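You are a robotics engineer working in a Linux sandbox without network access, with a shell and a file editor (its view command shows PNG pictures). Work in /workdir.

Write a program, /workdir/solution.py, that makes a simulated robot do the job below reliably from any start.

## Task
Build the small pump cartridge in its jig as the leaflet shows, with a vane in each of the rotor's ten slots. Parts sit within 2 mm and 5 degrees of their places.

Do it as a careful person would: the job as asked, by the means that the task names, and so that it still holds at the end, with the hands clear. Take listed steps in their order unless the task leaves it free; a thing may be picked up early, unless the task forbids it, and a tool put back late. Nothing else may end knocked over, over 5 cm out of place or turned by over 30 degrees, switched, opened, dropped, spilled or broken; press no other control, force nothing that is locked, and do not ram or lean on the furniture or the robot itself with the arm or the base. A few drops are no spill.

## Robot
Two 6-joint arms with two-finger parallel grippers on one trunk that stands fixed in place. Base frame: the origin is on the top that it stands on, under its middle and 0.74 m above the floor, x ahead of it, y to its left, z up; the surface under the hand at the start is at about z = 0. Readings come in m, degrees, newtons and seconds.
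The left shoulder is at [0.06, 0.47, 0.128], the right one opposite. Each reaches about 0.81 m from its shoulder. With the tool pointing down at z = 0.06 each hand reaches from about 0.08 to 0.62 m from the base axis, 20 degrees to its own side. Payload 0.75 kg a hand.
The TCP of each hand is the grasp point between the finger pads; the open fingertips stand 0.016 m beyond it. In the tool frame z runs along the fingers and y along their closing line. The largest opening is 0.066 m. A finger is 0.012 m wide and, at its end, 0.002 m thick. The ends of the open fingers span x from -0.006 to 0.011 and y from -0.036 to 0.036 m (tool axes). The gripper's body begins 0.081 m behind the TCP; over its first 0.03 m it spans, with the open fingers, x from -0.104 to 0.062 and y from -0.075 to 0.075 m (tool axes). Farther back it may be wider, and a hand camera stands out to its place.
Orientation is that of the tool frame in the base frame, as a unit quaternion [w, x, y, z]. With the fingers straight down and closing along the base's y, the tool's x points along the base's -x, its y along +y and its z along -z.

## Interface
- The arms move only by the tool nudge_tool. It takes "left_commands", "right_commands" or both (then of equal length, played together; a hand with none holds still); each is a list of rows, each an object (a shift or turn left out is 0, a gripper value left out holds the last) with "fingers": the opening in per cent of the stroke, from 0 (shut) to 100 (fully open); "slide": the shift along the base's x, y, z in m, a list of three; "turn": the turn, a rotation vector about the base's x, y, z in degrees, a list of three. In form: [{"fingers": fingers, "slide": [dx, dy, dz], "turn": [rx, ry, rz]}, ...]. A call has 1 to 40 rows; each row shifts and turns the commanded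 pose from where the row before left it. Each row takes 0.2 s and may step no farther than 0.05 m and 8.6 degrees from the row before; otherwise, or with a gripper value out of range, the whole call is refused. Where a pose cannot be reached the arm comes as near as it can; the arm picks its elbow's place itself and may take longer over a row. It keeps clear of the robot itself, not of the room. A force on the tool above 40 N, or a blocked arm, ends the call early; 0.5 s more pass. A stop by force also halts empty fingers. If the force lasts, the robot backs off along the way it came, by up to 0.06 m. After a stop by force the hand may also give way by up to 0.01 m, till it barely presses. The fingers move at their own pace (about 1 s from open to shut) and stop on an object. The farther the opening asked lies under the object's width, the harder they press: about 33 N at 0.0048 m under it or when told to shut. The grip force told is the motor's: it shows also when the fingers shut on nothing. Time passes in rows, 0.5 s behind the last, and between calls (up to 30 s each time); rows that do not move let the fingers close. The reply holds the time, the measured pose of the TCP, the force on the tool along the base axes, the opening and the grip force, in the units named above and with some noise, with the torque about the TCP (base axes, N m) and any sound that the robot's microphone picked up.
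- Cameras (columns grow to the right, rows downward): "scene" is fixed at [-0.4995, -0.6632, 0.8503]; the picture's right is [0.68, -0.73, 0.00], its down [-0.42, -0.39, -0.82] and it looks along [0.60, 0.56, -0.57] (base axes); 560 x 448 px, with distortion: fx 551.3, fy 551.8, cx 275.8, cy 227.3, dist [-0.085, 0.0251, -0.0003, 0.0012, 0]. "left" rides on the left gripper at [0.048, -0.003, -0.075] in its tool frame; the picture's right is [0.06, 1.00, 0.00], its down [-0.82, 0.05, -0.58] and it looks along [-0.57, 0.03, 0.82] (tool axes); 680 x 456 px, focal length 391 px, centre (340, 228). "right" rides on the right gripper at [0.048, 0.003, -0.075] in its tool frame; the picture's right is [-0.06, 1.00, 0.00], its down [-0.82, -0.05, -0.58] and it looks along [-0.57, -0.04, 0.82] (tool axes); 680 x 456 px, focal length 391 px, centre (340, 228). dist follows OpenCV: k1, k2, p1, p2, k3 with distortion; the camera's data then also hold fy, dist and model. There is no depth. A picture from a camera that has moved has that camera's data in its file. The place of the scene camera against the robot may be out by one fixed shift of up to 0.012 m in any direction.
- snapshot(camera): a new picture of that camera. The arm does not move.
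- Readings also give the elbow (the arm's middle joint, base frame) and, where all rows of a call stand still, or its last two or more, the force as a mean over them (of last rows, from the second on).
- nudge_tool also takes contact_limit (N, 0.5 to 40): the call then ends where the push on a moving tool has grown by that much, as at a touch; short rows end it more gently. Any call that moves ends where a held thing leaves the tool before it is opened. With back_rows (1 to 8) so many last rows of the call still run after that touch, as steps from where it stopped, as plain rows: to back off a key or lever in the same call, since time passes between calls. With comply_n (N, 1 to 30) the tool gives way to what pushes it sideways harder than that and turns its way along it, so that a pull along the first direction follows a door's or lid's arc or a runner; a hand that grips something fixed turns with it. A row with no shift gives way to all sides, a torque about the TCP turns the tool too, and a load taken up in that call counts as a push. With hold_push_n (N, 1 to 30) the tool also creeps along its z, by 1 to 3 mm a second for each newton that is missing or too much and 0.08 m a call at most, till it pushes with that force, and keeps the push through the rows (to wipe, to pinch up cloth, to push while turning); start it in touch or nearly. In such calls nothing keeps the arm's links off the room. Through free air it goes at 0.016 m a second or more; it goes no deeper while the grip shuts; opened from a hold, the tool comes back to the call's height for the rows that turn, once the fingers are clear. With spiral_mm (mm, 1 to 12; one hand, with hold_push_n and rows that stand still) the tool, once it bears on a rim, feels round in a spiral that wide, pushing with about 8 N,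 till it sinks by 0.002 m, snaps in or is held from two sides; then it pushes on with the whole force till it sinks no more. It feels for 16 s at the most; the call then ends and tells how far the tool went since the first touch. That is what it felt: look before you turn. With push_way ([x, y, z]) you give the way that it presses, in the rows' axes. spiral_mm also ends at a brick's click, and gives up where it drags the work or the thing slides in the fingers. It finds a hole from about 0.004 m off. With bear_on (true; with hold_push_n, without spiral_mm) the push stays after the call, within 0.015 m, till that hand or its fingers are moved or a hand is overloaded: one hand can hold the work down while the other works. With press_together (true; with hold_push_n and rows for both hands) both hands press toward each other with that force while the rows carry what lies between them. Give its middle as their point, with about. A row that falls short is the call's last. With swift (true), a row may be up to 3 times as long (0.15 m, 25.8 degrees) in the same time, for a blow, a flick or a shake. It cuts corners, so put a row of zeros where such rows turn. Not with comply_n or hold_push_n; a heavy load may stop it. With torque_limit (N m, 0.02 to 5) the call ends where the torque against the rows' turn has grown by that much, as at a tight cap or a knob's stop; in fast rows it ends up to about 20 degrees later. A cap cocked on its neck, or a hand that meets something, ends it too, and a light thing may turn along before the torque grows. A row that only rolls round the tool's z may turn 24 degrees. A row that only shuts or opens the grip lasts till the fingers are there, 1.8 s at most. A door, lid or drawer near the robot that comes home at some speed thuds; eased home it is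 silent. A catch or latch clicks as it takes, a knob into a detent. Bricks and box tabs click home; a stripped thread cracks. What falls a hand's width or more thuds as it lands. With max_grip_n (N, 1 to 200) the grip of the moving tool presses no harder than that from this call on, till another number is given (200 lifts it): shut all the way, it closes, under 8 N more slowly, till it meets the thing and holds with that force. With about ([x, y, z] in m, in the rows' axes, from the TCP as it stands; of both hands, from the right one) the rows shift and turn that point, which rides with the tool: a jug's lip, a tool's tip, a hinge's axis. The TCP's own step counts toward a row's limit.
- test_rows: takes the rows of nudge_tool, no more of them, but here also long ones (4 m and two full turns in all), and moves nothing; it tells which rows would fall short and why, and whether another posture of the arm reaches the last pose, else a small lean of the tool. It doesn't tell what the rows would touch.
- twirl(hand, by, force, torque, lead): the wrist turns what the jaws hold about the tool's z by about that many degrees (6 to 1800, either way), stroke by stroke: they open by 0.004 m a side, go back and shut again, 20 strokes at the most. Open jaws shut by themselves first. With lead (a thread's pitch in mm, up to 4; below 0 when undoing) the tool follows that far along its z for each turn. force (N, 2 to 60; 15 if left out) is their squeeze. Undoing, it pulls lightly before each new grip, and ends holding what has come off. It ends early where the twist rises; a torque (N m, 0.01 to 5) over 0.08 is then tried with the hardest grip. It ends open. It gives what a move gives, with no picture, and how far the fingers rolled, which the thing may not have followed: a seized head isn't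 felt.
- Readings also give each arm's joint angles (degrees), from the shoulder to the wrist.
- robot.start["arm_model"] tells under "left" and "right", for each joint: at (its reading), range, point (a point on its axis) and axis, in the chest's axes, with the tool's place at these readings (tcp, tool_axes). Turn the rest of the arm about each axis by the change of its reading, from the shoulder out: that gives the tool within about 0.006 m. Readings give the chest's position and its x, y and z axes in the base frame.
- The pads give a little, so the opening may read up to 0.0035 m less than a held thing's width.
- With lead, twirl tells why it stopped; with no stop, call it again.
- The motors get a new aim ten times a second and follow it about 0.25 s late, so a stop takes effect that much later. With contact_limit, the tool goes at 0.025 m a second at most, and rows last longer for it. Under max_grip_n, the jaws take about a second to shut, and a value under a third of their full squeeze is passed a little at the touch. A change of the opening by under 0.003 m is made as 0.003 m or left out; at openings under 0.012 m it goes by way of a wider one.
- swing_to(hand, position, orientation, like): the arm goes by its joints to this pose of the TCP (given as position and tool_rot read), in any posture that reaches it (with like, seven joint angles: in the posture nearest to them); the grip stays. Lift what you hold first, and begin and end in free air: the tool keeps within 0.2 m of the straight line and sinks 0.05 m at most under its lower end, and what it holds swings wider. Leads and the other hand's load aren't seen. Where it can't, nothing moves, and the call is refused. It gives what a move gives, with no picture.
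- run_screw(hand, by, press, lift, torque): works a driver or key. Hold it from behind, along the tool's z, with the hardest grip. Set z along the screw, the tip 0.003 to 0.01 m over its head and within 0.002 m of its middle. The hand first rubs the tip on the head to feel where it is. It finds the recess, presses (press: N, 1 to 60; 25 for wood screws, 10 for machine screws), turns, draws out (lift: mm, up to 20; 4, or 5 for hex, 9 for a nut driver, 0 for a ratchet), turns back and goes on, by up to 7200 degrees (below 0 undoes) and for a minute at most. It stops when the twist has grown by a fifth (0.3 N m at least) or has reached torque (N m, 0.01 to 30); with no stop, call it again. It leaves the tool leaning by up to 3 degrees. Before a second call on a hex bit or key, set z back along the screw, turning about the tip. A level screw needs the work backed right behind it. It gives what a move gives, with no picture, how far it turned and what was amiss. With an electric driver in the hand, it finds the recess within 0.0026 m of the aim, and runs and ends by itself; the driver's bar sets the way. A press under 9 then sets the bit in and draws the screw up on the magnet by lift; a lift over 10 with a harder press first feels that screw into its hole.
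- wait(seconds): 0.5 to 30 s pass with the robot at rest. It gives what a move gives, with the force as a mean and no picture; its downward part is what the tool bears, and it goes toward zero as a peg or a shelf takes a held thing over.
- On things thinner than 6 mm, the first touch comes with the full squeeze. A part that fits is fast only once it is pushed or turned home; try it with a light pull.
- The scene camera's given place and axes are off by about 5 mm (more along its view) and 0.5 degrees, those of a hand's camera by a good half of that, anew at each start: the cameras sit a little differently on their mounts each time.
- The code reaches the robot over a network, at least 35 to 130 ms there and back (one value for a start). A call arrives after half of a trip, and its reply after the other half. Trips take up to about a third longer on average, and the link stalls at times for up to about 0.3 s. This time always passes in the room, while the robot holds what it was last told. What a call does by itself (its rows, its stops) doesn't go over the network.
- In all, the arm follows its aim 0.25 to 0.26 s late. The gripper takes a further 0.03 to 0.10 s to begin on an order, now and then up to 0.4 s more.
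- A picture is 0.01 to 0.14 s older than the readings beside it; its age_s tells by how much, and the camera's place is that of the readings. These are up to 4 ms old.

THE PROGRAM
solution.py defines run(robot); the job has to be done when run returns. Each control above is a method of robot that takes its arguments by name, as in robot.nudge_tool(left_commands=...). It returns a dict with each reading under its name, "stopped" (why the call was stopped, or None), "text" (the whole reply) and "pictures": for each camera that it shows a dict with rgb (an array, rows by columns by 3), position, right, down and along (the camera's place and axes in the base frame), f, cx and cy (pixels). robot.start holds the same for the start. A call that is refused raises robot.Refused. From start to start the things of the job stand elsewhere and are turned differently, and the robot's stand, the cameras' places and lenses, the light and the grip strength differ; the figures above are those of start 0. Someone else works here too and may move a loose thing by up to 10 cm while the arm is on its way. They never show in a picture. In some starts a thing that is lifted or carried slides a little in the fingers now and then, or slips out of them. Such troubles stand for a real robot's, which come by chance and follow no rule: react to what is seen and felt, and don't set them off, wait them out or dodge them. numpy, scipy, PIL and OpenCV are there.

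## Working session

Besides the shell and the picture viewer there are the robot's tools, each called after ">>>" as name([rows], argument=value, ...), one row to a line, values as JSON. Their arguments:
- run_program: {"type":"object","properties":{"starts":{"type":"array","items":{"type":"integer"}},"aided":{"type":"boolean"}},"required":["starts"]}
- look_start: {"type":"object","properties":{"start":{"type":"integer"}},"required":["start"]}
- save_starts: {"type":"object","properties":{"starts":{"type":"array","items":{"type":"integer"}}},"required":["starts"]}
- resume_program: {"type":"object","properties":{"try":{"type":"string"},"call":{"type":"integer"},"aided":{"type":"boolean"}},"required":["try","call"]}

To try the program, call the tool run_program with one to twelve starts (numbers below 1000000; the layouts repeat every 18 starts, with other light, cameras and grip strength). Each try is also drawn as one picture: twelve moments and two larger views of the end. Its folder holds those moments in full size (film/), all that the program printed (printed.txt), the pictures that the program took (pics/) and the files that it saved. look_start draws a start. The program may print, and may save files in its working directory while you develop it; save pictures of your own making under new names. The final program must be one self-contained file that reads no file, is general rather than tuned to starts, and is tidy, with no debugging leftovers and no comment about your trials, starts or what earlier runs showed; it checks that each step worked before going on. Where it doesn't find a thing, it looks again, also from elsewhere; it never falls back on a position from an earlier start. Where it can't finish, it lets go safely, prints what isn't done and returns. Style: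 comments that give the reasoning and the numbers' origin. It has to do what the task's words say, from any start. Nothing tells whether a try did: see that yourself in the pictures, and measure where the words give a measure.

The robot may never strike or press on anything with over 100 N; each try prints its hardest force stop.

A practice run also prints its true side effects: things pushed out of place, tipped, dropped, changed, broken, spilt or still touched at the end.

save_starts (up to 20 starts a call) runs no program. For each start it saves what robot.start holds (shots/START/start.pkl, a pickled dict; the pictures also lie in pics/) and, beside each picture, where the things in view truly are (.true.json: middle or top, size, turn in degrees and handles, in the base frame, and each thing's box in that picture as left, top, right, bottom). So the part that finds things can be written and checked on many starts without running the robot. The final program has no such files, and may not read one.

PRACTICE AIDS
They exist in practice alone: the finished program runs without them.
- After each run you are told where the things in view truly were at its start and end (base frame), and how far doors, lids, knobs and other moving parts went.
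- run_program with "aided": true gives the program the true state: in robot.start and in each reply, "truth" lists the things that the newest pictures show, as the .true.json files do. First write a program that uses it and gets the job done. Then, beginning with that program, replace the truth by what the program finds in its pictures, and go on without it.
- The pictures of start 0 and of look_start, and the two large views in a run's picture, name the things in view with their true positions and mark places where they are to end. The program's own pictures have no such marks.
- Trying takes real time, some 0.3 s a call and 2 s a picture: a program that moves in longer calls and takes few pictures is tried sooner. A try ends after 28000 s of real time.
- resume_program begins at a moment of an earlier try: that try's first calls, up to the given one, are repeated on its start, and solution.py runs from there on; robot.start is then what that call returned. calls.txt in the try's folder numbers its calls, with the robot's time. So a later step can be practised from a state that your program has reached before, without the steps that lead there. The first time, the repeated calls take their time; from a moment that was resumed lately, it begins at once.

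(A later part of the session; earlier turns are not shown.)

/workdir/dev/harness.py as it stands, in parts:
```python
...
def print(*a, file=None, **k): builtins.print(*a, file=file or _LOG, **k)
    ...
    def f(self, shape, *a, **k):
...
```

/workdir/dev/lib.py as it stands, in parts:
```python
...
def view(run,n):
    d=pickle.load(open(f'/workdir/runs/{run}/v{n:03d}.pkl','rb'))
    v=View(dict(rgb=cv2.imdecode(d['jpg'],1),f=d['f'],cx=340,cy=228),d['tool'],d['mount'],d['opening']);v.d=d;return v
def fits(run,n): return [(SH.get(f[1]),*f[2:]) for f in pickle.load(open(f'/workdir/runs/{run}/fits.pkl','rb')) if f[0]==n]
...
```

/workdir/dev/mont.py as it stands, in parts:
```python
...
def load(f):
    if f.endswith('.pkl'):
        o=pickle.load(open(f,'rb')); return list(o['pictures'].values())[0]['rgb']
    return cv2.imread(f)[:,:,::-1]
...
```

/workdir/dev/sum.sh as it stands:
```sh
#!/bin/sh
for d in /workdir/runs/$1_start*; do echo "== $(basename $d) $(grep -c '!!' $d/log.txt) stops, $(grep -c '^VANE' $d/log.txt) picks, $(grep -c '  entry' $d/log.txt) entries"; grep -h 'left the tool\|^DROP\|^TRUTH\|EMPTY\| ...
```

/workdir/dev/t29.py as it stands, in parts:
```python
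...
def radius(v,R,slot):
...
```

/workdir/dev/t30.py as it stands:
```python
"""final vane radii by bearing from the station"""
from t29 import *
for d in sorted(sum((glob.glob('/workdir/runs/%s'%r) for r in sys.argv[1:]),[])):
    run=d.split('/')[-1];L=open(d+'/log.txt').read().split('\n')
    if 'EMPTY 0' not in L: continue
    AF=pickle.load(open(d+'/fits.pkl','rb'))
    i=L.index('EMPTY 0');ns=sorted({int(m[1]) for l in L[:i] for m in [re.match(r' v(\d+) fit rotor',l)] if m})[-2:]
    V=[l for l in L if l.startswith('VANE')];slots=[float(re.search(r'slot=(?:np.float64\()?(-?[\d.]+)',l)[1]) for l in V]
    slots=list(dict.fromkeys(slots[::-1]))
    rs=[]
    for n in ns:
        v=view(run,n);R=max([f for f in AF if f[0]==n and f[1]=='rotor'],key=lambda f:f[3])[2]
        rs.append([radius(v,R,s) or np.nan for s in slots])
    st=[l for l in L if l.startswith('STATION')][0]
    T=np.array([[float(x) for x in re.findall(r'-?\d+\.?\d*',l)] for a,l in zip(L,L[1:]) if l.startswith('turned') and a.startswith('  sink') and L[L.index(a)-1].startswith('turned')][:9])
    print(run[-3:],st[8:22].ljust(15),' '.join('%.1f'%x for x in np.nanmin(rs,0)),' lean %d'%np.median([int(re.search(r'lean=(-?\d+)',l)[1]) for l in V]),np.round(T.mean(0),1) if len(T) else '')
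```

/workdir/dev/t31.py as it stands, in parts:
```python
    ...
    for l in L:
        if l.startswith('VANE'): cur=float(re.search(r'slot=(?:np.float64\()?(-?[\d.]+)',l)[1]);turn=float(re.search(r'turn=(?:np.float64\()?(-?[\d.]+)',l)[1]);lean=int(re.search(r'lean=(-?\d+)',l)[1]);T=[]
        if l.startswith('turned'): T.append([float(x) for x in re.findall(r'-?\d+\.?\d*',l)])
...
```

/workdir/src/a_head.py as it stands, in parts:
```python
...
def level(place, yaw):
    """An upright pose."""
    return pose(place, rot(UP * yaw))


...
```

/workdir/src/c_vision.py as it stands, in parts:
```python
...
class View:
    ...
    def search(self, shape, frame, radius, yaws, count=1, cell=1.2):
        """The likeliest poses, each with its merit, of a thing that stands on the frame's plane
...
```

>>> run_program(starts=[168,169,170,171,172,173,174,175,176,177,178,179])

```text
start 168: the program ran to its end; ended at 983 s after 587 calls; force stops 0; side effects: none; picture: runs/049_start168/film.png
truly, at the start (base frame, m): slotted rotor middle [0.291, 0.164, 0.017], turned -179.0 degrees; small cam ring middle [0.256, 0.321, 0.017], turned -69.0 degrees; inlet cover middle [0.421, 0.179, 0.014], turned 174.0 degrees; small vane middle [0.171, -0.055, 0.021], turned -38.0 degrees; small vane middle [0.152, -0.078, 0.021], turned -38.0 degrees; small vane middle [0.134, -0.102, 0.021], turned -38.0 degrees; small vane middle [0.115, -0.125, 0.021], turned -38.0 degrees; small vane middle [0.096, -0.149, 0.021], turned -38.0 degrees; small vane middle [0.201, -0.078, 0.021], turned -38.0 degrees; small vane middle [0.182, -0.102, 0.021], turned -38.0 degrees; small vane middle [0.163, -0.125, 0.021], turned -38.0 degrees; small vane middle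 [0.145, -0.149, 0.021], turned -38.0 degrees; small vane middle [0.126, -0.172, 0.021], turned -38.0 degrees; outlet plate middle [0.27, 0.05, 0.041], turned -90.0 degrees; leaflet middle [0.604, -0.055, 0.133], turned -91.0 degrees; vane block middle [0.148, -0.114, 0.008], turned -128.0 degrees
truly, at the end (base frame, m): small cam ring middle [0.27, 0.05, 0.049], turned -90.0 degrees; inlet cover middle [0.27, 0.05, 0.08], turned 90.0 degrees; vane block middle [0.152, -0.111, 0.008], turned -130.0 degrees; outlet plate middle [0.27, 0.05, 0.041], turned -90.0 degrees; box of nitrile gloves middle [0.62, -0.48, 0.033], turned -98.0 degrees; lid middle [0.62, 0.61, 0.153], turned -80.0 degrees

start 169: the program ran to its end; ended at 916 s after 586 calls; force stops 0; side effects: none; picture: runs/049_start169/film.png
truly, at the start (base frame, m): slotted rotor middle [0.146, 0.233, 0.017], turned 161.0 degrees; small cam ring middle [0.365, 0.338, 0.017], turned 65.0 degrees; inlet cover middle [0.388, 0.067, 0.014], turned 162.0 degrees; small vane middle [0.147, 0.102, 0.021], turned -25.0 degrees; small vane middle [0.135, 0.075, 0.021], turned -25.0 degrees; small vane middle [0.122, 0.047, 0.021], turned -25.0 degrees; small vane middle [0.11, 0.02, 0.021], turned -25.0 degrees; small vane middle [0.097, -0.007, 0.021], turned -25.0 degrees; small vane middle [0.182, 0.086, 0.021], turned -25.0 degrees; small vane middle [0.17, 0.059, 0.021], turned -25.0 degrees; small vane middle [0.157, 0.032, 0.021], turned -25.0 degrees; small vane middle [0.144, 0.004, 0.021], turned -25.0 degrees; small vane middle [0.132, -0.023, 0.021], turned -25.0 degrees; box of nitrile gloves middle [0.62, -0.38, 0.033], turned -98.0 degrees; outlet plate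 middle [0.27, 0.15, 0.041], turned -90.0 degrees; leaflet middle [0.56, 0.144, 0.133], turned -90.0 degrees
truly, at the end (base frame, m): small cam ring middle [0.27, 0.15, 0.049], turned 91.0 degrees; inlet cover middle [0.27, 0.15, 0.08], turned -88.0 degrees; outlet plate middle [0.27, 0.15, 0.041], turned -89.0 degrees; leaflet middle [0.56, 0.144, 0.133], turned -90.0 degrees; box of nitrile gloves middle [0.62, -0.38, 0.033], turned -98.0 degrees; vane block middle [0.139, 0.037, 0.008], turned -116.0 degrees

start 170: the program ran to its end; ended at 976 s after 578 calls; force stops 0; side effects: none; picture: runs/049_start170/film.png
truly, at the start (base frame, m): slotted rotor middle [0.301, 0.16, 0.017], turned -8.0 degrees; small cam ring middle [0.135, 0.329, 0.017], turned -84.0 degrees; inlet cover middle [0.41, 0.244, 0.014], turned -157.0 degrees; small vane middle [0.175, -0.076, 0.021], turned -32.0 degrees; small vane middle [0.159, -0.102, 0.021], turned -32.0 degrees; small vane middle [0.144, -0.127, 0.021], turned -32.0 degrees; small vane middle [0.128, -0.153, 0.021], turned -32.0 degrees; small vane middle [0.112, -0.178, 0.021], turned -32.0 degrees; small vane middle [0.207, -0.096, 0.021], turned -32.0 degrees; small vane middle [0.192, -0.121, 0.021], turned -32.0 degrees; small vane middle [0.176, -0.147, 0.021], turned -32.0 degrees; small vane middle [0.16, -0.173, 0.021], turned -32.0 degrees; small vane middle [0.145, -0.198, 0.021], turned -32.0 degrees; outlet plate middle [0.27, 0.05, 0.041], turned -90.0 degrees; leaflet middle [0.534, -0.099, 0.133], turned -103.0 degrees; box of nitrile gloves middle [0.62, -0.48, 0.033], turned -98.0 degrees
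truly, at the end (base frame, m): small cam ring middle [0.27, 0.05, 0.049], turned 90.0 degrees; inlet cover middle [0.27, 0.05, 0.08], turned 90.0 degrees; vane block middle [0.161, -0.135, 0.008], turned -122.0 degrees; outlet plate middle [0.27, 0.05, 0.041], turned -90.0 degrees; box of nitrile gloves middle [0.62, -0.48, 0.033], turned -98.0 degrees; leaflet middle [0.534, -0.099, 0.133], turned -103.0 degrees; lid middle [0.62, 0.61, 0.153], turned -80.0 degrees

start 171: the program ran to its end; ended at 2093 s after 1175 calls; force stops 0; side effects: none; picture: runs/049_start171/film.png
truly, at the start (base frame, m): slotted rotor middle [0.401, 0.178, 0.017], turned 77.0 degrees; small cam ring middle [0.341, 0.398, 0.017], turned -104.0 degrees; inlet cover middle [0.102, 0.22, 0.014], turned -139.0 degrees; small vane middle [0.263, -0.056, 0.021], turned 21.0 degrees; small vane middle [0.274, -0.084, 0.021], turned 21.0 degrees; small vane middle [0.285, -0.112, 0.021], turned 21.0 degrees; small vane middle [0.296, -0.14, 0.021], turned 21.0 degrees; vane block middle [0.257, -0.091, 0.008], turned -69.0 degrees; outlet plate middle [0.27, 0.15, 0.041], turned -90.0 degrees; leaflet middle [0.599, 0.046, 0.133], turned -88.0 degrees; box of nitrile gloves middle [0.62, -0.38, 0.033], turned -98.0 degrees
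truly, at the end (base frame, m): small cam ring middle [0.27, 0.15, 0.049], turned -89.0 degrees; inlet cover middle [0.27, 0.15, 0.08], turned -89.0 degrees; outlet plate middle [0.27, 0.15, 0.041], turned -89.0 degrees; vane block middle [0.248, -0.067, 0.008], turned -67.0 degrees; box of nitrile gloves middle [0.62, -0.38, 0.033], turned -98.0 degrees

start 172: the program ran to its end; ended at 1103 s after 640 calls; force stops 0; side effects: none; picture: runs/049_start172/film.png
truly, at the start (base frame, m): slotted rotor middle [0.317, -0.075, 0.017], turned -81.0 degrees; small cam ring middle [0.065, 0.143, 0.017], turned -80.0 degrees; inlet cover middle [0.348, 0.115, 0.014], turned 25.0 degrees; small vane middle [0.11, -0.166, 0.021], turned -20.0 degrees; small vane middle [0.09, -0.222, 0.021], turned -20.0 degrees; small vane middle [0.08, -0.251, 0.021], turned -20.0 degrees; small vane middle [0.07, -0.279, 0.021], turned -20.0 degrees; small vane middle [0.146, -0.179, 0.021], turned -20.0 degrees; small vane middle [0.126, -0.235, 0.021], turned -20.0 degrees; small vane middle [0.116, -0.263, 0.021], turned -20.0 degrees; small vane middle [0.106, -0.292, 0.021], turned -20.0 degrees; lid middle [0.57, 0.51, 0.153], turned -80.0 degrees; penetrating oil can middle [0.57, 0.51, 0.081], turned -80.0 degrees; leaflet middle [0.515, -0.229, 0.133], turned -85.0 degrees; vane block middle [0.108, -0.229, 0.008], turned -110.0 degrees; box of nitrile gloves middle [0.57, -0.58, 0.033], turned -98.0 degrees
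truly, at the end (base frame, m): small cam ring middle [0.22, -0.05, 0.049], turned 90.0 degrees; inlet cover middle [0.22, -0.05, 0.08], turned -90.0 degrees; vane block middle [0.109, -0.23, 0.008], turned -109.0 degrees; leaflet middle [0.515, -0.229, 0.133], turned -85.0 degrees; outlet plate middle [0.22, -0.05, 0.041], turned -90.0 degrees; box of nitrile gloves middle [0.57, -0.58, 0.033], turned -98.0 degrees

start 173: the program ran to its end; ended at 1124 s after 660 calls; force stops 0; side effects: none; picture: runs/049_start173/film.png
truly, at the start (base frame, m): slotted rotor middle [0.195, 0.345, 0.017], turned -82.0 degrees; small cam ring middle [0.302, 0.509, 0.017], turned 72.0 degrees; inlet cover middle [0.417, 0.143, 0.014], turned 173.0 degrees; small vane middle [0.219, 0.046, 0.021], turned -3.0 degrees; small vane middle [0.218, 0.016, 0.021], turned -3.0 degrees; small vane middle [0.216, -0.014, 0.021], turned -3.0 degrees; small vane middle [0.214, -0.044, 0.021], turned -3.0 degrees; small vane middle [0.213, -0.074, 0.021], turned -3.0 degrees; small vane middle [0.257, 0.044, 0.021], turned -3.0 degrees; small vane middle [0.256, 0.014, 0.021], turned -3.0 degrees; small vane middle [0.254, -0.016, 0.021], turned -3.0 degrees; small vane middle [0.252, -0.046, 0.021], turned -3.0 degrees; small vane middle [0.251, -0.076, 0.021], turned -3.0 degrees; vane block middle [0.235, -0.015, 0.008], turned -93.0 degrees; outlet plate middle [0.27, 0.15, 0.041], turned -90.0 degrees; leaflet middle [0.586, 0.065, 0.133], turned -89.0 degrees
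truly, at the end (base frame, m): small cam ring middle [0.27, 0.15, 0.049], turned -90.0 degrees; inlet cover middle [0.27, 0.15, 0.08], turned -90.0 degrees; outlet plate middle [0.27, 0.15, 0.041], turned -90.0 degrees; box of nitrile gloves middle [0.62, -0.38, 0.033], turned -98.0 degrees; vane block middle [0.235, -0.011, 0.008], turned -93.0 degrees

start 174: the program ran to its end; ended at 969 s after 576 calls; force stops 0; side effects: none; picture: runs/049_start174/film.png
truly, at the start (base frame, m): slotted rotor middle [0.263, 0.272, 0.017], turned 156.0 degrees; small cam ring middle [0.093, 0.148, 0.017], turned 167.0 degrees; inlet cover middle [0.387, 0.082, 0.014], turned -99.0 degrees; small vane middle [0.257, -0.024, 0.021], turned -31.0 degrees; small vane middle [0.289, -0.044, 0.021], turned -31.0 degrees; small vane middle [0.274, -0.07, 0.021], turned -31.0 degrees; small vane middle [0.258, -0.095, 0.021], turned -31.0 degrees; outlet plate middle [0.27, 0.15, 0.041], turned -90.0 degrees; vane block middle [0.242, -0.086, 0.008], turned -121.0 degrees; leaflet middle [0.584, 0.142, 0.133], turned -84.0 degrees
truly, at the end (base frame, m): small cam ring middle [0.27, 0.149, 0.049], turned -91.0 degrees; inlet cover middle [0.27, 0.15, 0.08], turned 89.0 degrees; outlet plate middle [0.27, 0.15, 0.041], turned -91.0 degrees; vane block middle [0.242, -0.087, 0.008], turned -121.0 degrees; box of nitrile gloves middle [0.62, -0.38, 0.033], turned -98.0 degrees; leaflet middle [0.584, 0.142, 0.133], turned -84.0 degrees

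start 175: the program ran to its end; ended at 1016 s after 601 calls; force stops 0; side effects: none; picture: runs/049_start175/film.png
truly, at the start (base frame, m): slotted rotor middle [0.091, 0.081, 0.017], turned -116.0 degrees; small cam ring middle [0.251, 0.24, 0.017], turned 156.0 degrees; inlet cover middle [0.457, 0.316, 0.014], turned -124.0 degrees; small vane middle [0.242, -0.114, 0.021], turned -1.0 degrees; small vane middle [0.242, -0.144, 0.021], turned -1.0 degrees; small vane middle [0.241, -0.174, 0.021], turned -1.0 degrees; small vane middle [0.241, -0.204, 0.021], turned -1.0 degrees; small vane middle [0.24, -0.234, 0.021], turned -1.0 degrees; small vane middle [0.28, -0.115, 0.021], turned -1.0 degrees; small vane middle [0.28, -0.145, 0.021], turned -1.0 degrees; small vane middle [0.279, -0.175, 0.021], turned -1.0 degrees; small vane middle [0.279, -0.205, 0.021], turned -1.0 degrees; outlet plate middle [0.27, 0.05, 0.041], turned -90.0 degrees; leaflet middle [0.496, -0.128, 0.133], turned -97.0 degrees; vane block middle [0.26, -0.174, 0.008], turned -91.0 degrees; box of nitrile gloves middle [0.62, -0.48, 0.033], turned -98.0 degrees
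truly, at the end (base frame, m): small cam ring middle [0.27, 0.05, 0.049], turned 90.0 degrees; inlet cover middle [0.27, 0.05, 0.08], turned 89.0 degrees; vane block middle [0.261, -0.174, 0.008], turned -91.0 degrees; leaflet middle [0.496, -0.128, 0.133], turned -97.0 degrees; outlet plate middle [0.27, 0.05, 0.041], turned -90.0 degrees; lid middle [0.62, 0.61, 0.153], turned -80.0 degrees; box of nitrile gloves middle [0.62, -0.48, 0.033], turned -98.0 degrees

start 176: the program ran to its end; ended at 874 s after 510 calls; force stops 0; side effects: none; picture: runs/049_start176/film.png
truly, at the start (base frame, m): slotted rotor middle [0.348, 0.165, 0.017], turned -52.0 degrees; small cam ring middle [0.33, 0.306, 0.017], turned -48.0 degrees; inlet cover middle [0.05, 0.153, 0.014], turned 161.0 degrees; vane block middle [0.231, -0.116, 0.008], turned -105.0 degrees; outlet plate middle [0.22, 0.1, 0.041], turned -90.0 degrees; leaflet middle [0.554, 0.048, 0.133], turned -91.0 degrees; box of nitrile gloves middle [0.57, -0.43, 0.033], turned -98.0 degrees
truly, at the end (base frame, m): small cam ring middle [0.22, 0.1, 0.049], turned -89.0 degrees; inlet cover middle [0.22, 0.1, 0.08], turned -89.0 degrees; vane block middle [0.232, -0.117, 0.008], turned -104.0 degrees; outlet plate middle [0.22, 0.1, 0.041], turned -89.0 degrees; box of nitrile gloves middle [0.57, -0.43, 0.033], turned -98.0 degrees; lid middle [0.57, 0.66, 0.153], turned -80.0 degrees

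start 177: the program ran to its end; ended at 1093 s after 645 calls; force stops 0; side effects: none; picture: runs/049_start177/film.png
truly, at the start (base frame, m): slotted rotor middle [0.128, 0.049, 0.017], turned 19.0 degrees; small cam ring middle [0.225, 0.189, 0.017], turned 147.0 degrees; inlet cover middle [0.414, 0.302, 0.014], turned -167.0 degrees; small vane middle [0.315, -0.076, 0.021], turned 20.0 degrees; small vane middle [0.325, -0.104, 0.021], turned 20.0 degrees; small vane middle [0.335, -0.133, 0.021], turned 20.0 degrees; small vane middle [0.345, -0.161, 0.021], turned 20.0 degrees; small vane middle [0.355, -0.189, 0.021], turned 20.0 degrees; small vane middle [0.351, -0.063, 0.021], turned 20.0 degrees; small vane middle [0.361, -0.092, 0.021], turned 20.0 degrees; small vane middle [0.371, -0.12, 0.021], turned 20.0 degrees; small vane middle [0.381, -0.148, 0.021], turned 20.0 degrees; small vane middle [0.391, -0.176, 0.021], turned 20.0 degrees; outlet plate middle [0.27, 0.05, 0.041], turned -90.0 degrees; vane block middle [0.353, -0.126, 0.008], turned -70.0 degrees; leaflet middle [0.548, -0.064, 0.133], turned -91.0 degrees
truly, at the end (base frame, m): small cam ring middle [0.27, 0.05, 0.049], turned 92.0 degrees; inlet cover middle [0.27, 0.05, 0.08], turned 92.0 degrees; vane block middle [0.355, -0.127, 0.008], turned -71.0 degrees; outlet plate middle [0.27, 0.05, 0.041], turned -88.0 degrees; box of nitrile gloves middle [0.62, -0.48, 0.033], turned -98.0 degrees; lid middle [0.62, 0.61, 0.153], turned -80.0 degrees

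start 178: the program ran to its end; ended at 1104 s after 591 calls; force stops 0; side effects: none; picture: runs/049_start178/film.png
truly, at the start (base frame, m): slotted rotor middle [0.309, 0.013, 0.017], turned 10.0 degrees; small cam ring middle [0.293, 0.378, 0.017], turned -160.0 degrees; inlet cover middle [0.26, 0.134, 0.014], turned -101.0 degrees; small vane middle [0.054, -0.092, 0.021], turned 6.0 degrees; small vane middle [0.057, -0.122, 0.021], turned 6.0 degrees; small vane middle [0.06, -0.152, 0.021], turned 6.0 degrees; small vane middle [0.063, -0.182, 0.021], turned 6.0 degrees; small vane middle [0.067, -0.211, 0.021], turned 6.0 degrees; small vane middle [0.092, -0.088, 0.021], turned 6.0 degrees; small vane middle [0.095, -0.118, 0.021], turned 6.0 degrees; small vane middle [0.098, -0.148, 0.021], turned 6.0 degrees; small vane middle [0.101, -0.178, 0.021], turned 6.0 degrees; small vane middle [0.104, -0.207, 0.021], turned 6.0 degrees; outlet plate middle [0.17, 0.0, 0.041], turned -90.0 degrees; leaflet middle [0.484, -0.061, 0.133], turned -90.0 degrees; vane block middle [0.079, -0.15, 0.008], turned -84.0 degrees
truly, at the end (base frame, m): small cam ring middle [0.17, 0.0, 0.049], turned 90.0 degrees; inlet cover middle [0.17, 0.0, 0.08], turned -90.0 degrees; lid middle [0.52, 0.56, 0.153], turned -80.0 degrees; box of nitrile gloves middle [0.52, -0.53, 0.033], turned -98.0 degrees; penetrating oil can middle [0.52, 0.56, 0.081], turned -80.0 degrees; vane block middle [0.079, -0.151, 0.008], turned -84.0 degrees; leaflet middle [0.484, -0.061, 0.133], turned -90.0 degrees

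start 179: the program ran to its end; ended at 965 s after 557 calls; force stops 0; side effects: none; picture: runs/049_start179/film.png
truly, at the start (base frame, m): slotted rotor middle [0.197, 0.288, 0.017], turned 168.0 degrees; small cam ring middle [0.127, 0.077, 0.017], turned 71.0 degrees; inlet cover middle [0.368, 0.197, 0.014], turned -119.0 degrees; small vane middle [0.174, -0.081, 0.021], turned 12.0 degrees; small vane middle [0.181, -0.11, 0.021], turned 12.0 degrees; small vane middle [0.187, -0.139, 0.021], turned 12.0 degrees; small vane middle [0.193, -0.169, 0.021], turned 12.0 degrees; small vane middle [0.199, -0.198, 0.021], turned 12.0 degrees; small vane middle [0.212, -0.073, 0.021], turned 12.0 degrees; small vane middle [0.218, -0.102, 0.021], turned 12.0 degrees; small vane middle [0.224, -0.132, 0.021], turned 12.0 degrees; small vane middle [0.23, -0.161, 0.021], turned 12.0 degrees; small vane middle [0.236, -0.19, 0.021], turned 12.0 degrees; outlet plate middle [0.27, 0.05, 0.041], turned -90.0 degrees; leaflet middle [0.551, -0.022, 0.133], turned -87.0 degrees; vane block middle [0.205, -0.136, 0.008], turned -78.0 degrees
truly, at the end (base frame, m): small cam ring middle [0.27, 0.05, 0.049], turned 88.0 degrees; inlet cover middle [0.27, 0.05, 0.08], turned 88.0 degrees; vane block middle [0.207, -0.141, 0.008], turned -79.0 degrees; outlet plate middle [0.27, 0.05, 0.041], turned -92.0 degrees; box of nitrile gloves middle [0.62, -0.48, 0.033], turned -98.0 degrees
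```

```bash
cd /workdir/dev; sh sum.sh 049 | grep -v 'EMPTY 0\|EMPTY 10\|DONE\|is built\|TRIM' | cut -c1-110; python3 t30.py '049_*' 2>&1 | tail -30 | cut -c1-80; python3 t27.py 49 | sed 's/.* final//' | tr '\n' ' '; python3 t31.py '049_*' | grep mean
```

```text
== 049_start168 0 stops, 10 picks, 14 entries
 1 The rotor: the fingers shut to 0.0 mm instead of 62.0 mm.
 1 STATION right (-90, 1, array([26.8 , 24.07, 23.3 , 22.53, 21.74, 24.18, 23.49, 22.8 , 22.11, 21.43]))
 1 SQUARE 0.1
== 049_start169 0 stops, 10 picks, 14 entries
 1 STATION right (-100, 1, array([21.12, 21.73, 22.41, 23.2 , 34.75, 21.44, 22.04, 22.73, 23.52, 75.51]))
 1 SQUARE -1.8
== 049_start170 13 stops, 10 picks, 13 entries
 1 The ring: the fingers do not get down beside it.
 1 STATION right (-90, 1, array([23.22, 22.53, 21.84, 21.13, 20.4 , 22.42, 21.82, 21.19, 20.54, 19.86]))
 1 SQUARE 0.2
== 049_start171 1 stops, 16 picks, 41 entries
 1 STATION right (-110, 1, array([28.71, 29.04, 29.46, 30.08, 37.34, 29.85, 30.46, 35.47, 48.88, 88.07]))
 1 The vanes: it has come out of its slot.
 1 EMPTY 8
 1 STATION right (-110, 1, array([27.13, 26.55, 26.26, 26.57, 34.78, 26.62, 26.65, 31.73, 45.18, 88.95]))
 1 The vanes: it has come out of its slot.
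 1 EMPTY 8
 1 STATION right (-110, 1, array([26.92, 26.33, 26.06, 26.38, 34.81, 26.4 , 26.41, 31.5 , 46.28, 90.85]))
 1 The vanes: it has come out of its slot.
 1 EMPTY 8
 1 STATION right (-110, 1, array([26.97, 26.38, 26.09, 26.56, 36.5 , 26.46, 26.54, 32.21, 47.43,   inf]))
 1 The vanes: it has come out of its slot.
 1 EMPTY 7
 1 STATION right (-110, 1, array([26.46, 25.86, 25.58, 26.32, 38.19, 25.93, 26.3 , 33.31, 48.57,   inf]))
 1 The vanes: it has come out of its slot.
 1 EMPTY 7
 1 STATION right (-110, 1, array([ 26.64,  26.03,  25.72,  26.82,  40.7 ,  26.08,  26.88,  35.62,  50.15, 137.
 1 The vanes: it has come out of its slot.
 1 EMPTY 6
 1 STATION left (120, 1, array([  inf,   inf,   inf, 43.18, 25.92,   inf,   inf,   inf, 48.97, 26.07]))
 1 EMPTY 3
 1 STATION left (100, 1, array([   inf,    inf, 100.13,  23.61,  21.21,    inf,    inf, 130.25,  25.03,  21.37
 1 SQUARE 0.4
== 049_start172 0 stops, 10 picks, 17 entries
 1 STATION right (-90, 1, array([21.68, 21.29, 20.84, 20.36, 19.83, 20.81, 20.34, 19.83, 19.39, 18.92]))
 1 SQUARE -0.2
== 049_start173 0 stops, 10 picks, 16 entries
 1 STATION left (90, 1, array([107.11,  37.71,  28.61,  25.3 ,  23.8 , 118.17,  35.15,  25.91,  23.49,  22.72]
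 1 EMPTY 2
 1 STATION left (90, 1, array([83.29, 28.34, 22.02, 21.25, 23.3 , 95.21, 33.03, 24.76, 21.77, 21.61]))
 1 SQUARE 0.8
== 049_start174 0 stops, 10 picks, 13 entries
 1 STATION right (-100, 1, array([45.51, 44.68, 43.79, 42.84, 41.86, 45.46, 44.62, 43.73, 42.77, 41.86]))
 1 SQUARE 0.9
== 049_start175 0 stops, 10 picks, 13 entries
 1 The rotor: it is no longer where it was.
 1 STATION right (-90, 1, array([21.88, 22.54, 23.08, 24.64, 25.15, 20.78, 21.02, 21.55, 22.1 , 23.47]))
 1 SQUARE 0.6
== 049_start176 0 stops, 10 picks, 13 entries
 1 STATION right (-90, 1, array([38.29, 37.48, 36.63, 35.73, 34.8 , 34.08, 33.72, 33.28, 32.78, 32.2 ]))
 1 SQUARE -1.2
== 049_start177 0 stops, 10 picks, 14 entries
 1 The rotor: it is no longer where it was.
 1 STATION right (-90, 1, array([19.64, 19.86, 20.01, 20.2 , 20.35, 27.94, 23.52, 19.29, 19.62, 20.17]))
 1 SQUARE 3.5
 1 SQUARE -2.4
 1 SQUARE -1.9
== 049_start178 0 stops, 10 picks, 13 entries
 1 STATION right (-90, 1, array([25.17, 24.65, 24.1 , 32.26, 39.54, 24.57, 24.1 , 23.58, 23.15, 55.36]))
 1 SQUARE -0.5
== 049_start179 0 stops, 10 picks, 13 entries
 1 STATION right (-90, 1, array([22.13, 24.11, 25.54, 25.83, 26.2 , 20.6 , 20.92, 22.83, 24.72, 27.2 ]))
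 1 SQUARE 1.4
168 right (-90, 1,  26.3 26.4 26.3 26.6 26.7 26.8 26.6 26.2 25.8 26.1  lean -22 
169 right (-100, 1  25.7 26.0 26.4 26.3 26.5 26.1 26.4 26.4 26.3 26.8  lean -41 
170 right (-90, 1,  25.8 25.8 26.1 26.7 26.9 27.2 26.7 26.7 26.3 25.9  lean -22 
171 right (-110, 1  26.0 27.3 26.2 26.7 26.7 27.0 26.2 26.2  lean -34 [ 0.5  1.8
172 right (-90, 1,  26.3 27.2 26.2 26.3 26.7 26.8 26.8 26.8 27.0 27.3  lean -22 
173 left (90, 1, a  26.2 26.8 26.6 26.6 26.6 26.6 26.3 26.3 26.8 26.6  lean -8 [
174 right (-100, 1  27.1 26.9 26.6 26.4 26.4 26.9 26.6 26.3 26.1 26.6  lean -41 
175 right (-90, 1,  25.7 25.9 26.2 26.6 26.8 27.5 26.7 26.5 27.1 26.0  lean -22 
176 right (-90, 1,  27.2 26.0 26.3 26.4 26.5 26.5 26.1 27.3 26.8 26.2  lean -22 
177 right (-90, 1,  28.4 26.6 26.3 26.5 26.3 25.8 25.9 26.0 25.9 25.9  lean -15 
178 right (-90, 1,  25.6 25.8 26.5 27.5 27.7 27.9 26.8 26.6 27.6 27.5  lean -37 
179 right (-90, 1,  27.0 26.4 26.2 26.5 26.4 26.3 26.2 26.8 26.3 25.8  lean -22 
 0.7  0.8  -0.9  -2.2  0.2  -1.2  -2.0  2.0  -0.6  -0.5  -0.1  1.8 small 3 mean -1.86 sd 1.25 [2.7 2.8 2.8] big 123 mean -1.25 sd 1.82 [1.1 3.  8.9] 100 mean 26.72 sd 0.92 >27.5: 20 >28: 12
```

```bash
cd /workdir; grep -h '^turned\|^VANE\|  sink\|^The\|  entry\|!!' runs/049_start171/log.txt | awk '/^VANE/{n++} n>=1&&n<=5' | sed 's/np.float64//g' | cut -c1-150 | head -64
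```

```text
VANE Move(cost=(33.401822123907515), number=0, side=180, lean=-34, slot=(288.0), facing=180, turn=(15.57300372404461)) 270
  entry [ 0.29 -1.38 -1.02 -0.19  0.18 -0.3 ]
  sink 11.3 11.3 (265.7 121.4 103.0) [0.5 1.2 2.5]
  sink 5.3 4.3 (265.9 122.0 97.0) [-0.4 -0.2  3. ]
  sink 1.0 -1.0 (266.0 122.1 92.7) [1.4 1.1 3.1]
turned [-0.3  -0.35  2.2  -0.18  0.11 -0.22] [ -7.7 -13.8  -0.1]
  sink -0.8 -0.8 (274.6 123.5 93.6) [ -7.7 -13.8  -0.1]
turned [ 0.28 -0.86  1.69 -0.03  0.01 -0.51] [ -5.9 -12.2   1.3]
VANE Move(cost=(29.486633752551757), number=3, side=180, lean=-34, slot=(252.0), facing=180, turn=(37.744411709358246)) 248
  entry [ 0.48 -0.11 -0.15  0.06 -0.28 -0.04]
  sink 11.0 11.0 (253.9 125.6 101.9) [-0.9 -1.2  1.9]
  sink 4.2 4.0 (254.0 125.3 95.1) [-0.1 -0.3  3.5]
  sink -0.2 -0.2 (254.0 125.0 90.7) [0.7 1.2 2.1]
turned [ 1.64 -0.4  11.98 -0.86 -2.31 -0.96] [ -7.2 -12.1  -0.3]
  sink 8.7 8.7 (274.4 124.1 102.1) [ -7.2 -12.1  -0.3]
  sink 7.5 1.7 (276.8 124.5 100.8) [-5.6 -8.9  4.6]
  sink 5.1 0.5 (276.8 124.6 98.4) [ -6.5 -12.8   2.8]
  sink 4.3 -1.9 (277.0 124.6 97.6) [-4.6 -8.5  3.4]
turned [ 1.64 -3.85  6.6  -0.88 -2.6  -0.3 ] [ -6.9 -15.6   1.2]
VANE Move(cost=(25.842004403932066), number=2, side=180, lean=-34, slot=(216.0), facing=180, turn=(32.49253971386565)) 254
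  entry [-0.24  0.57  4.9   0.12 -0.05  0.32]
  sink 10.2 9.0 (256.9 125.9 101.0) [0.5 0.1 3.3]
  sink 4.5 3.2 (257.3 126.2 95.3) [1.1 1.2 3.5]
  sink 0.5 -1.3 (257.2 125.5 91.3) [0.7 1.4 3.2]
turned [ 0.87 -0.32  9.68 -0.64 -1.96 -0.92] [ -6.7 -10.7  -0.6]
  sink 6.5 6.5 (273.0 125.5 100.1) [ -6.7 -10.7  -0.6]
  sink 6.0 0.0 (274.6 126.1 99.6) [-0.9 -3.6  4.1]
  sink 5.6 -1.0 (274.8 125.9 99.2) [-2.  -5.2  6.2]
  entry [-0.23  0.39  2.47  0.09 -0.05  0.2 ]
  sink 2.2 2.2 (235.7 -87.1 48.2) [0.8 1.4 3.7]
  sink -0.4 0.0 (235.6 -87.5 45.6) [0.7 1.3 3.8]
The vanes: it has come out of its slot.
VANE Move(cost=(27.643566232418994), number=2, side=180, lean=-34, slot=(216.0), facing=180, turn=(36.764384604204395)) 249
  entry [ 0.03  0.42  2.41 -0.05  0.05  0.04]
  sink 10.9 10.9 (253.6 125.2 101.7) [0.2 1.1 4.3]
  sink 4.3 3.9 (254.0 125.3 95.1) [0.9 1.4 2.6]
  sink 0.5 -0.4 (253.7 125.2 91.3) [0.5 0.6 3.4]
turned [ 1.62 -0.68 10.25 -0.71 -1.91 -0.93] [ -7.2 -11.9  -1.7]
  sink 7.1 7.1 (272.8 124.5 100.6) [ -7.2 -11.9  -1.7]
  sink 6.6 0.1 (274.9 124.8 100.2) [-1.6 -3.8  4.9]
  entry [ 0.37  0.09  3.54 -0.08  0.11  0.04]
  sink 10.0 3.0 (236.3 -84.7 58.4) [ 2.   2.1 15.1]
  entry [-0.35 -0.3   2.82  0.25  0.24  0.4 ]
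  sink 3.1 3.0 (236.8 -86.4 51.2) [2.  1.3 2.7]
  sink 1.4 -0.1 (237.2 -86.0 49.5) [ 0.4 -0.7  2.7]
  sink 0.1 -1.4 (237.2 -85.9 48.2) [0.7 0.2 3. ]
The vanes: it has come out of its slot.
VANE Move(cost=(27.534624620784758), number=2, side=180, lean=-34, slot=(216.0), facing=180, turn=(36.815686066976184)) 249
  entry [-0.41 -0.68 -1.53 -0.39 -0.09  0.18]
  sink 9.9 9.9 (253.8 125.4 101.0) [1.  2.6 2.9]
  sink 4.6 2.9 (253.8 125.2 95.7) [0.8 1.8 3.2]
  sink -0.6 -1.7 (253.9 125.0 90.5) [0.1 1.  3.5]
turned [ 1.25 -0.62 10.97 -0.78 -2.1  -1.16] [ -7.4 -11.7  -1. ]
  sink 7.8 7.8 (273.6 124.3 101.4) [ -7.4 -11.7  -1. ]
  sink 7.2 0.8 (274.8 124.7 100.8) [-2.1 -3.8  5.1]
  entry [ 0.11 -0.09  2.02 -0.15 -0.27  0.16]
  sink 9.4 3.0 (237.3 -83.3 58.1) [-1.9 -4.3 11.6]
  entry [ 0.05  0.15  4.29 -0.13 -0.05  0.06]
  sink 2.0 2.0 (237.1 -84.0 50.4) [ 0.6 -0.4  2.9]
  sink 0.1 0.0 (237.2 -83.6 48.5) [1.2 0.5 2. ]
The vanes: it has come out of its slot.
```

```bash
cd /workdir/dev; cat > t32.py <<'E'
"""radius after release against the hand's spring at release"""
from t29 import *
rows=[]
for d in sorted(sum((glob.glob('/workdir/runs/%s'%r) for r in sys.argv[1:]),[])):
    run=d.split('/')[-1];L=open(d+'/log.txt').read().split('\n')
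    if any(l.startswith('The vanes') for l in L): continue
    AF=pickle.load(open(d+'/fits.pkl','rb'))
    M=[(float(m[1]),np.array([float(x) for x in m[2].split()]),float(m[3]),m[4]) for l in open(d+'/moves.txt') for m in [re.match(r'\d+ t(\S+) . \((.*?)\) F.*? w(\S+) g\S+ (.*)',l)] if m]
    cur=None;n=None;T=[]
    for l in L:
        if l.startswith('VANE'): cur=float(re.search(r'slot=(?:np.float64\()?(-?[\d.]+)',l)[1]);T=[]
        if l.startswith('turned'): T.append([float(x) for x in re.findall(r'-?\d+\.?\d*',l)])
        m=re.match(r' v(\d+) fit rotor',l)
        if m: n=int(m[1])
        if l.startswith('   slot') and cur is not None and len(T)>1:
            v=view(run,n);R=max([f for f in AF if f[0]==n and f[1]=='rotor'],key=lambda f:f[3])[2]
            r=radius(v,R,cur);t=pickle.load(open(d+'/v%03d.pkl'%n,'rb'))['t']
            i=max(i for i,x in enumerate(M) if x[0]<=t and 'op' in x[3]);
            S=(R@level((0,0,0),cur))[:3,:3];dp=S.T@(M[i+1][1]-M[i-1][1])
            if r: rows.append([r,*dp,*T[1][:6]])
            cur=None
A=np.array(rows);np.set_printoptions(linewidth=200,suppress=True,precision=2)
print(len(A),'mean %.2f sd %.2f >28: %d'%(A[:,0].mean(),A[:,0].std(),(A[:,0]>28).sum()),'corr',np.corrcoef(A.T)[0,1:],'means',A.mean(0)[1:4])
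for c,name in((1,'radial'),(2,'tangential'),(3,'z')):
    o=np.argsort(A[:,c]);print(name,' | '.join('%.1f: %.2f %d%%'%(A[k,c].mean(),A[k,0].mean(),100*(A[k,0]>27.7).mean()) for k in np.array_split(o,5)))
E
python3 t32.py '041_*' '042_*';python3 t32.py '047_*'; python3 t32.py '048_*'; python3 t32.py '049_*'
```

```text
175 mean 26.83 sd 0.93 >28: 24 corr [-0.13 -0.11  0.1  -0.16  0.1   0.08 -0.04  0.12  0.04] means [-0.91 -1.14  0.65]
radial -6.4: 26.99 37% | -3.6: 26.99 28% | -1.7: 26.95 28% | -0.2: 26.77 20% | 7.3: 26.47 11%
tangential -4.8: 27.04 31% | -1.4: 26.91 34% | -0.5: 26.77 20% | -0.0: 26.67 20% | 1.0: 26.77 20%
z -2.0: 26.93 34% | -0.1: 26.80 22% | 0.1: 26.64 14% | 0.8: 26.75 22% | 4.5: 27.03 31%
95 mean 26.31 sd 0.62 >28: 1 corr [-0.05 -0.02  0.14  0.13  0.19  0.2   0.12 -0.02  0.06] means [-3.43 -1.2   2.3 ]
radial -13.3: 26.27 10% | -4.1: 26.19 0% | -1.8: 26.42 5% | -0.2: 26.16 0% | 2.3: 26.48 5%
tangential -7.2: 26.26 5% | -1.2: 26.18 0% | -0.1: 26.25 5% | 0.4: 26.47 5% | 2.2: 26.36 5%
z -0.5: 26.41 5% | -0.1: 26.14 0% | 0.2: 26.11 0% | 0.9: 26.28 10% | 11.0: 26.59 5%
97 mean 26.79 sd 0.93 >28: 15 corr [ 0.01  0.08 -0.04 -0.14  0.11 -0.26  0.16  0.03 -0.02] means [-2.55 -1.38  1.18]
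radial -11.5: 26.77 10% | -3.2: 26.78 20% | -1.1: 27.08 42% | -0.2: 26.68 21% | 3.7: 26.64 15%
tangential -6.2: 26.78 20% | -0.9: 26.65 25% | -0.4: 26.66 15% | 0.0: 26.96 26% | 0.8: 26.92 21%
z -1.8: 26.87 25% | -0.4: 26.58 15% | -0.0: 26.62 10% | 0.4: 27.21 42% | 8.0: 26.69 15%
93 mean 26.72 sd 0.94 >28: 12 corr [-0.08  0.04  0.13 -0.03  0.36 -0.2   0.29  0.15  0.25] means [-2.74 -1.63  1.3 ]
radial -9.0: 26.39 10% | -4.3: 26.82 21% | -3.0: 27.03 26% | -1.2: 26.78 22% | 4.2: 26.60 5%
tangential -6.2: 26.53 15% | -2.3: 26.77 10% | -1.0: 26.67 21% | 0.0: 26.83 22% | 1.5: 26.83 16%
z -1.3: 26.77 26% | -0.0: 26.97 21% | 0.3: 26.17 0% | 1.0: 26.51 11% | 6.8: 27.21 27%
```

```bash
cd /workdir; grep -B3 -A3 'op14.0' runs/047_start151/moves.txt | sed -n '9,40p' | cut -c1-110
```

```text
170 t352.0 r (265.6 115.1 87.7) F[-1. -2.  3.] w1.7 g33 sent 1 [ 0.   0.  -1.3  0.   0.   0. ]  
171 t355.4 r (285.9 117.6 86.7) F[ -8. -12.   1.] w1.7 g33 sent 13 [23.4  4.4  4.6  4.1  0.4 36.5]  
172 t356.8 r (286.4 118.1 86.5) F[ -7. -14.   0.] w1.7 g33 sent 3 [-1.6  2.  -0.9 -0.4  0.  -0.1]  
173 t358.0 r (287.2 120.1 86.6) F[ -7. -11.  -1.] w13.7 g0 sent 0  op14.0 
174 t358.8 r (287.2 120.1 86.7) F[ -7. -11.   0.] w13.7 g0 sent 0   
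175 t361.0 r (288.7 122.1 110.0) F[ 2.  3. -4.] w13.7 g0 sent 7 [ 0.9  1.4 43.8  1.  -0.6 -0. ]  
176 t361.8 r (288.8 122.2 110.5) F[ 2.  2. -5.] w13.7 g0 sent 0   
--
197 t404.3 r (265.1 116.4 87.1) F[1. 1. 4.] w1.7 g33 sent 4 [ 0.   0.  -5.2  0.   0.   0. ]  
198 t407.7 r (286.0 117.2 84.8) F[ -8. -11.   0.] w1.7 g32 sent 13 [24.6  3.6  4.8  4.   0.4 37.1]  
199 t409.1 r (286.9 117.9 84.5) F[ -5. -12.   2.] w1.7 g33 sent 3 [-3.5  2.8 -0.9 -0.4  0.  -0.1]  
200 t410.3 r (284.9 119.9 84.1) F[ -6. -11.   2.] w13.7 g0 sent 0  op14.0 
201 t411.1 r (285.0 120.0 84.1) F[ -6. -10.   0.] w13.7 g0 sent 0   
202 t413.3 r (286.5 122.8 108.1) F[ 1.  2. -5.] w13.7 g0 sent 7 [ 1.3  1.4 43.1  0.9 -0.7 -0.2]  
203 t414.1 r (286.5 122.9 108.6) F[ 1.  2. -5.] w13.7 g0 sent 0   
--
231 t466.1 r (265.9 118.5 87.3) F[1. 1. 4.] w1.7 g33 sent 4 [ 0.   0.  -5.9  0.   0.   0. ]  
232 t469.5 r (286.2 119.6 85.5) F[ -8. -12.   1.] w1.7 g33 sent 13 [23.7  3.4  4.9  4.2  0.8 36.6]  
233 t470.9 r (286.8 120.0 85.1) F[ -8. -16.   2.] w1.7 g32 sent 3 [-3.6  3.  -0.9 -0.4  0.   0.1]  
234 t472.1 r (285.7 123.5 85.5) F[ -7. -11.   1.] w13.7 g0 sent 0  op14.0 
235 t472.9 r (285.7 123.6 85.5) F[ -6. -11.   0.] w13.7 g0 sent 0   
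236 t475.1 r (285.9 125.2 107.6) F[ 1.  1. -6.] w13.7 g0 sent 7 [ 0.7  1.7 43.5  1.  -0.4 -0.1]  
237 t475.9 r (285.9 125.3 108.1) F[ 1.  2. -4.] w13.7 g0 sent 0   
--
267 t532.2 r (266.4 116.7 87.4) F[1. 1. 3.] w1.7 g34 sent 4 [ 0.   0.  -5.7  0.   0.   0. ]  
268 t535.6 r (287.2 119.1 85.1) F[ -7. -12.   0.] w1.7 g32 sent 13 [22.3  5.   5.   4.   0.8 36.9]  
269 t537.0 r (288.1 120.1 84.8) F[ -8. -15.   2.] w1.7 g33 sent 3 [-2.2  3.7 -0.6 -0.2 -0.3 -0.7]  
270 t538.4 r (288.7 122.1 85.5) F[-4. -6.  1.] w13.7 g0 sent 0  op14.0 
271 t539.2 r (288.7 122.2 85.4) F[-5. -7.  1.] w13.7 g0 sent 0   
272 t541.4 r (289.2 123.9 106.5) F[ 1.  2. -5.] w13.7 g0 sent 7 [-0.2  0.4 41.5  0.6 -0.1 -0. ]  
273 t542.2 r (289.3 124.0 107.0) F[ 1.  2. -5.] w13.7 g0 sent 0   
--
```

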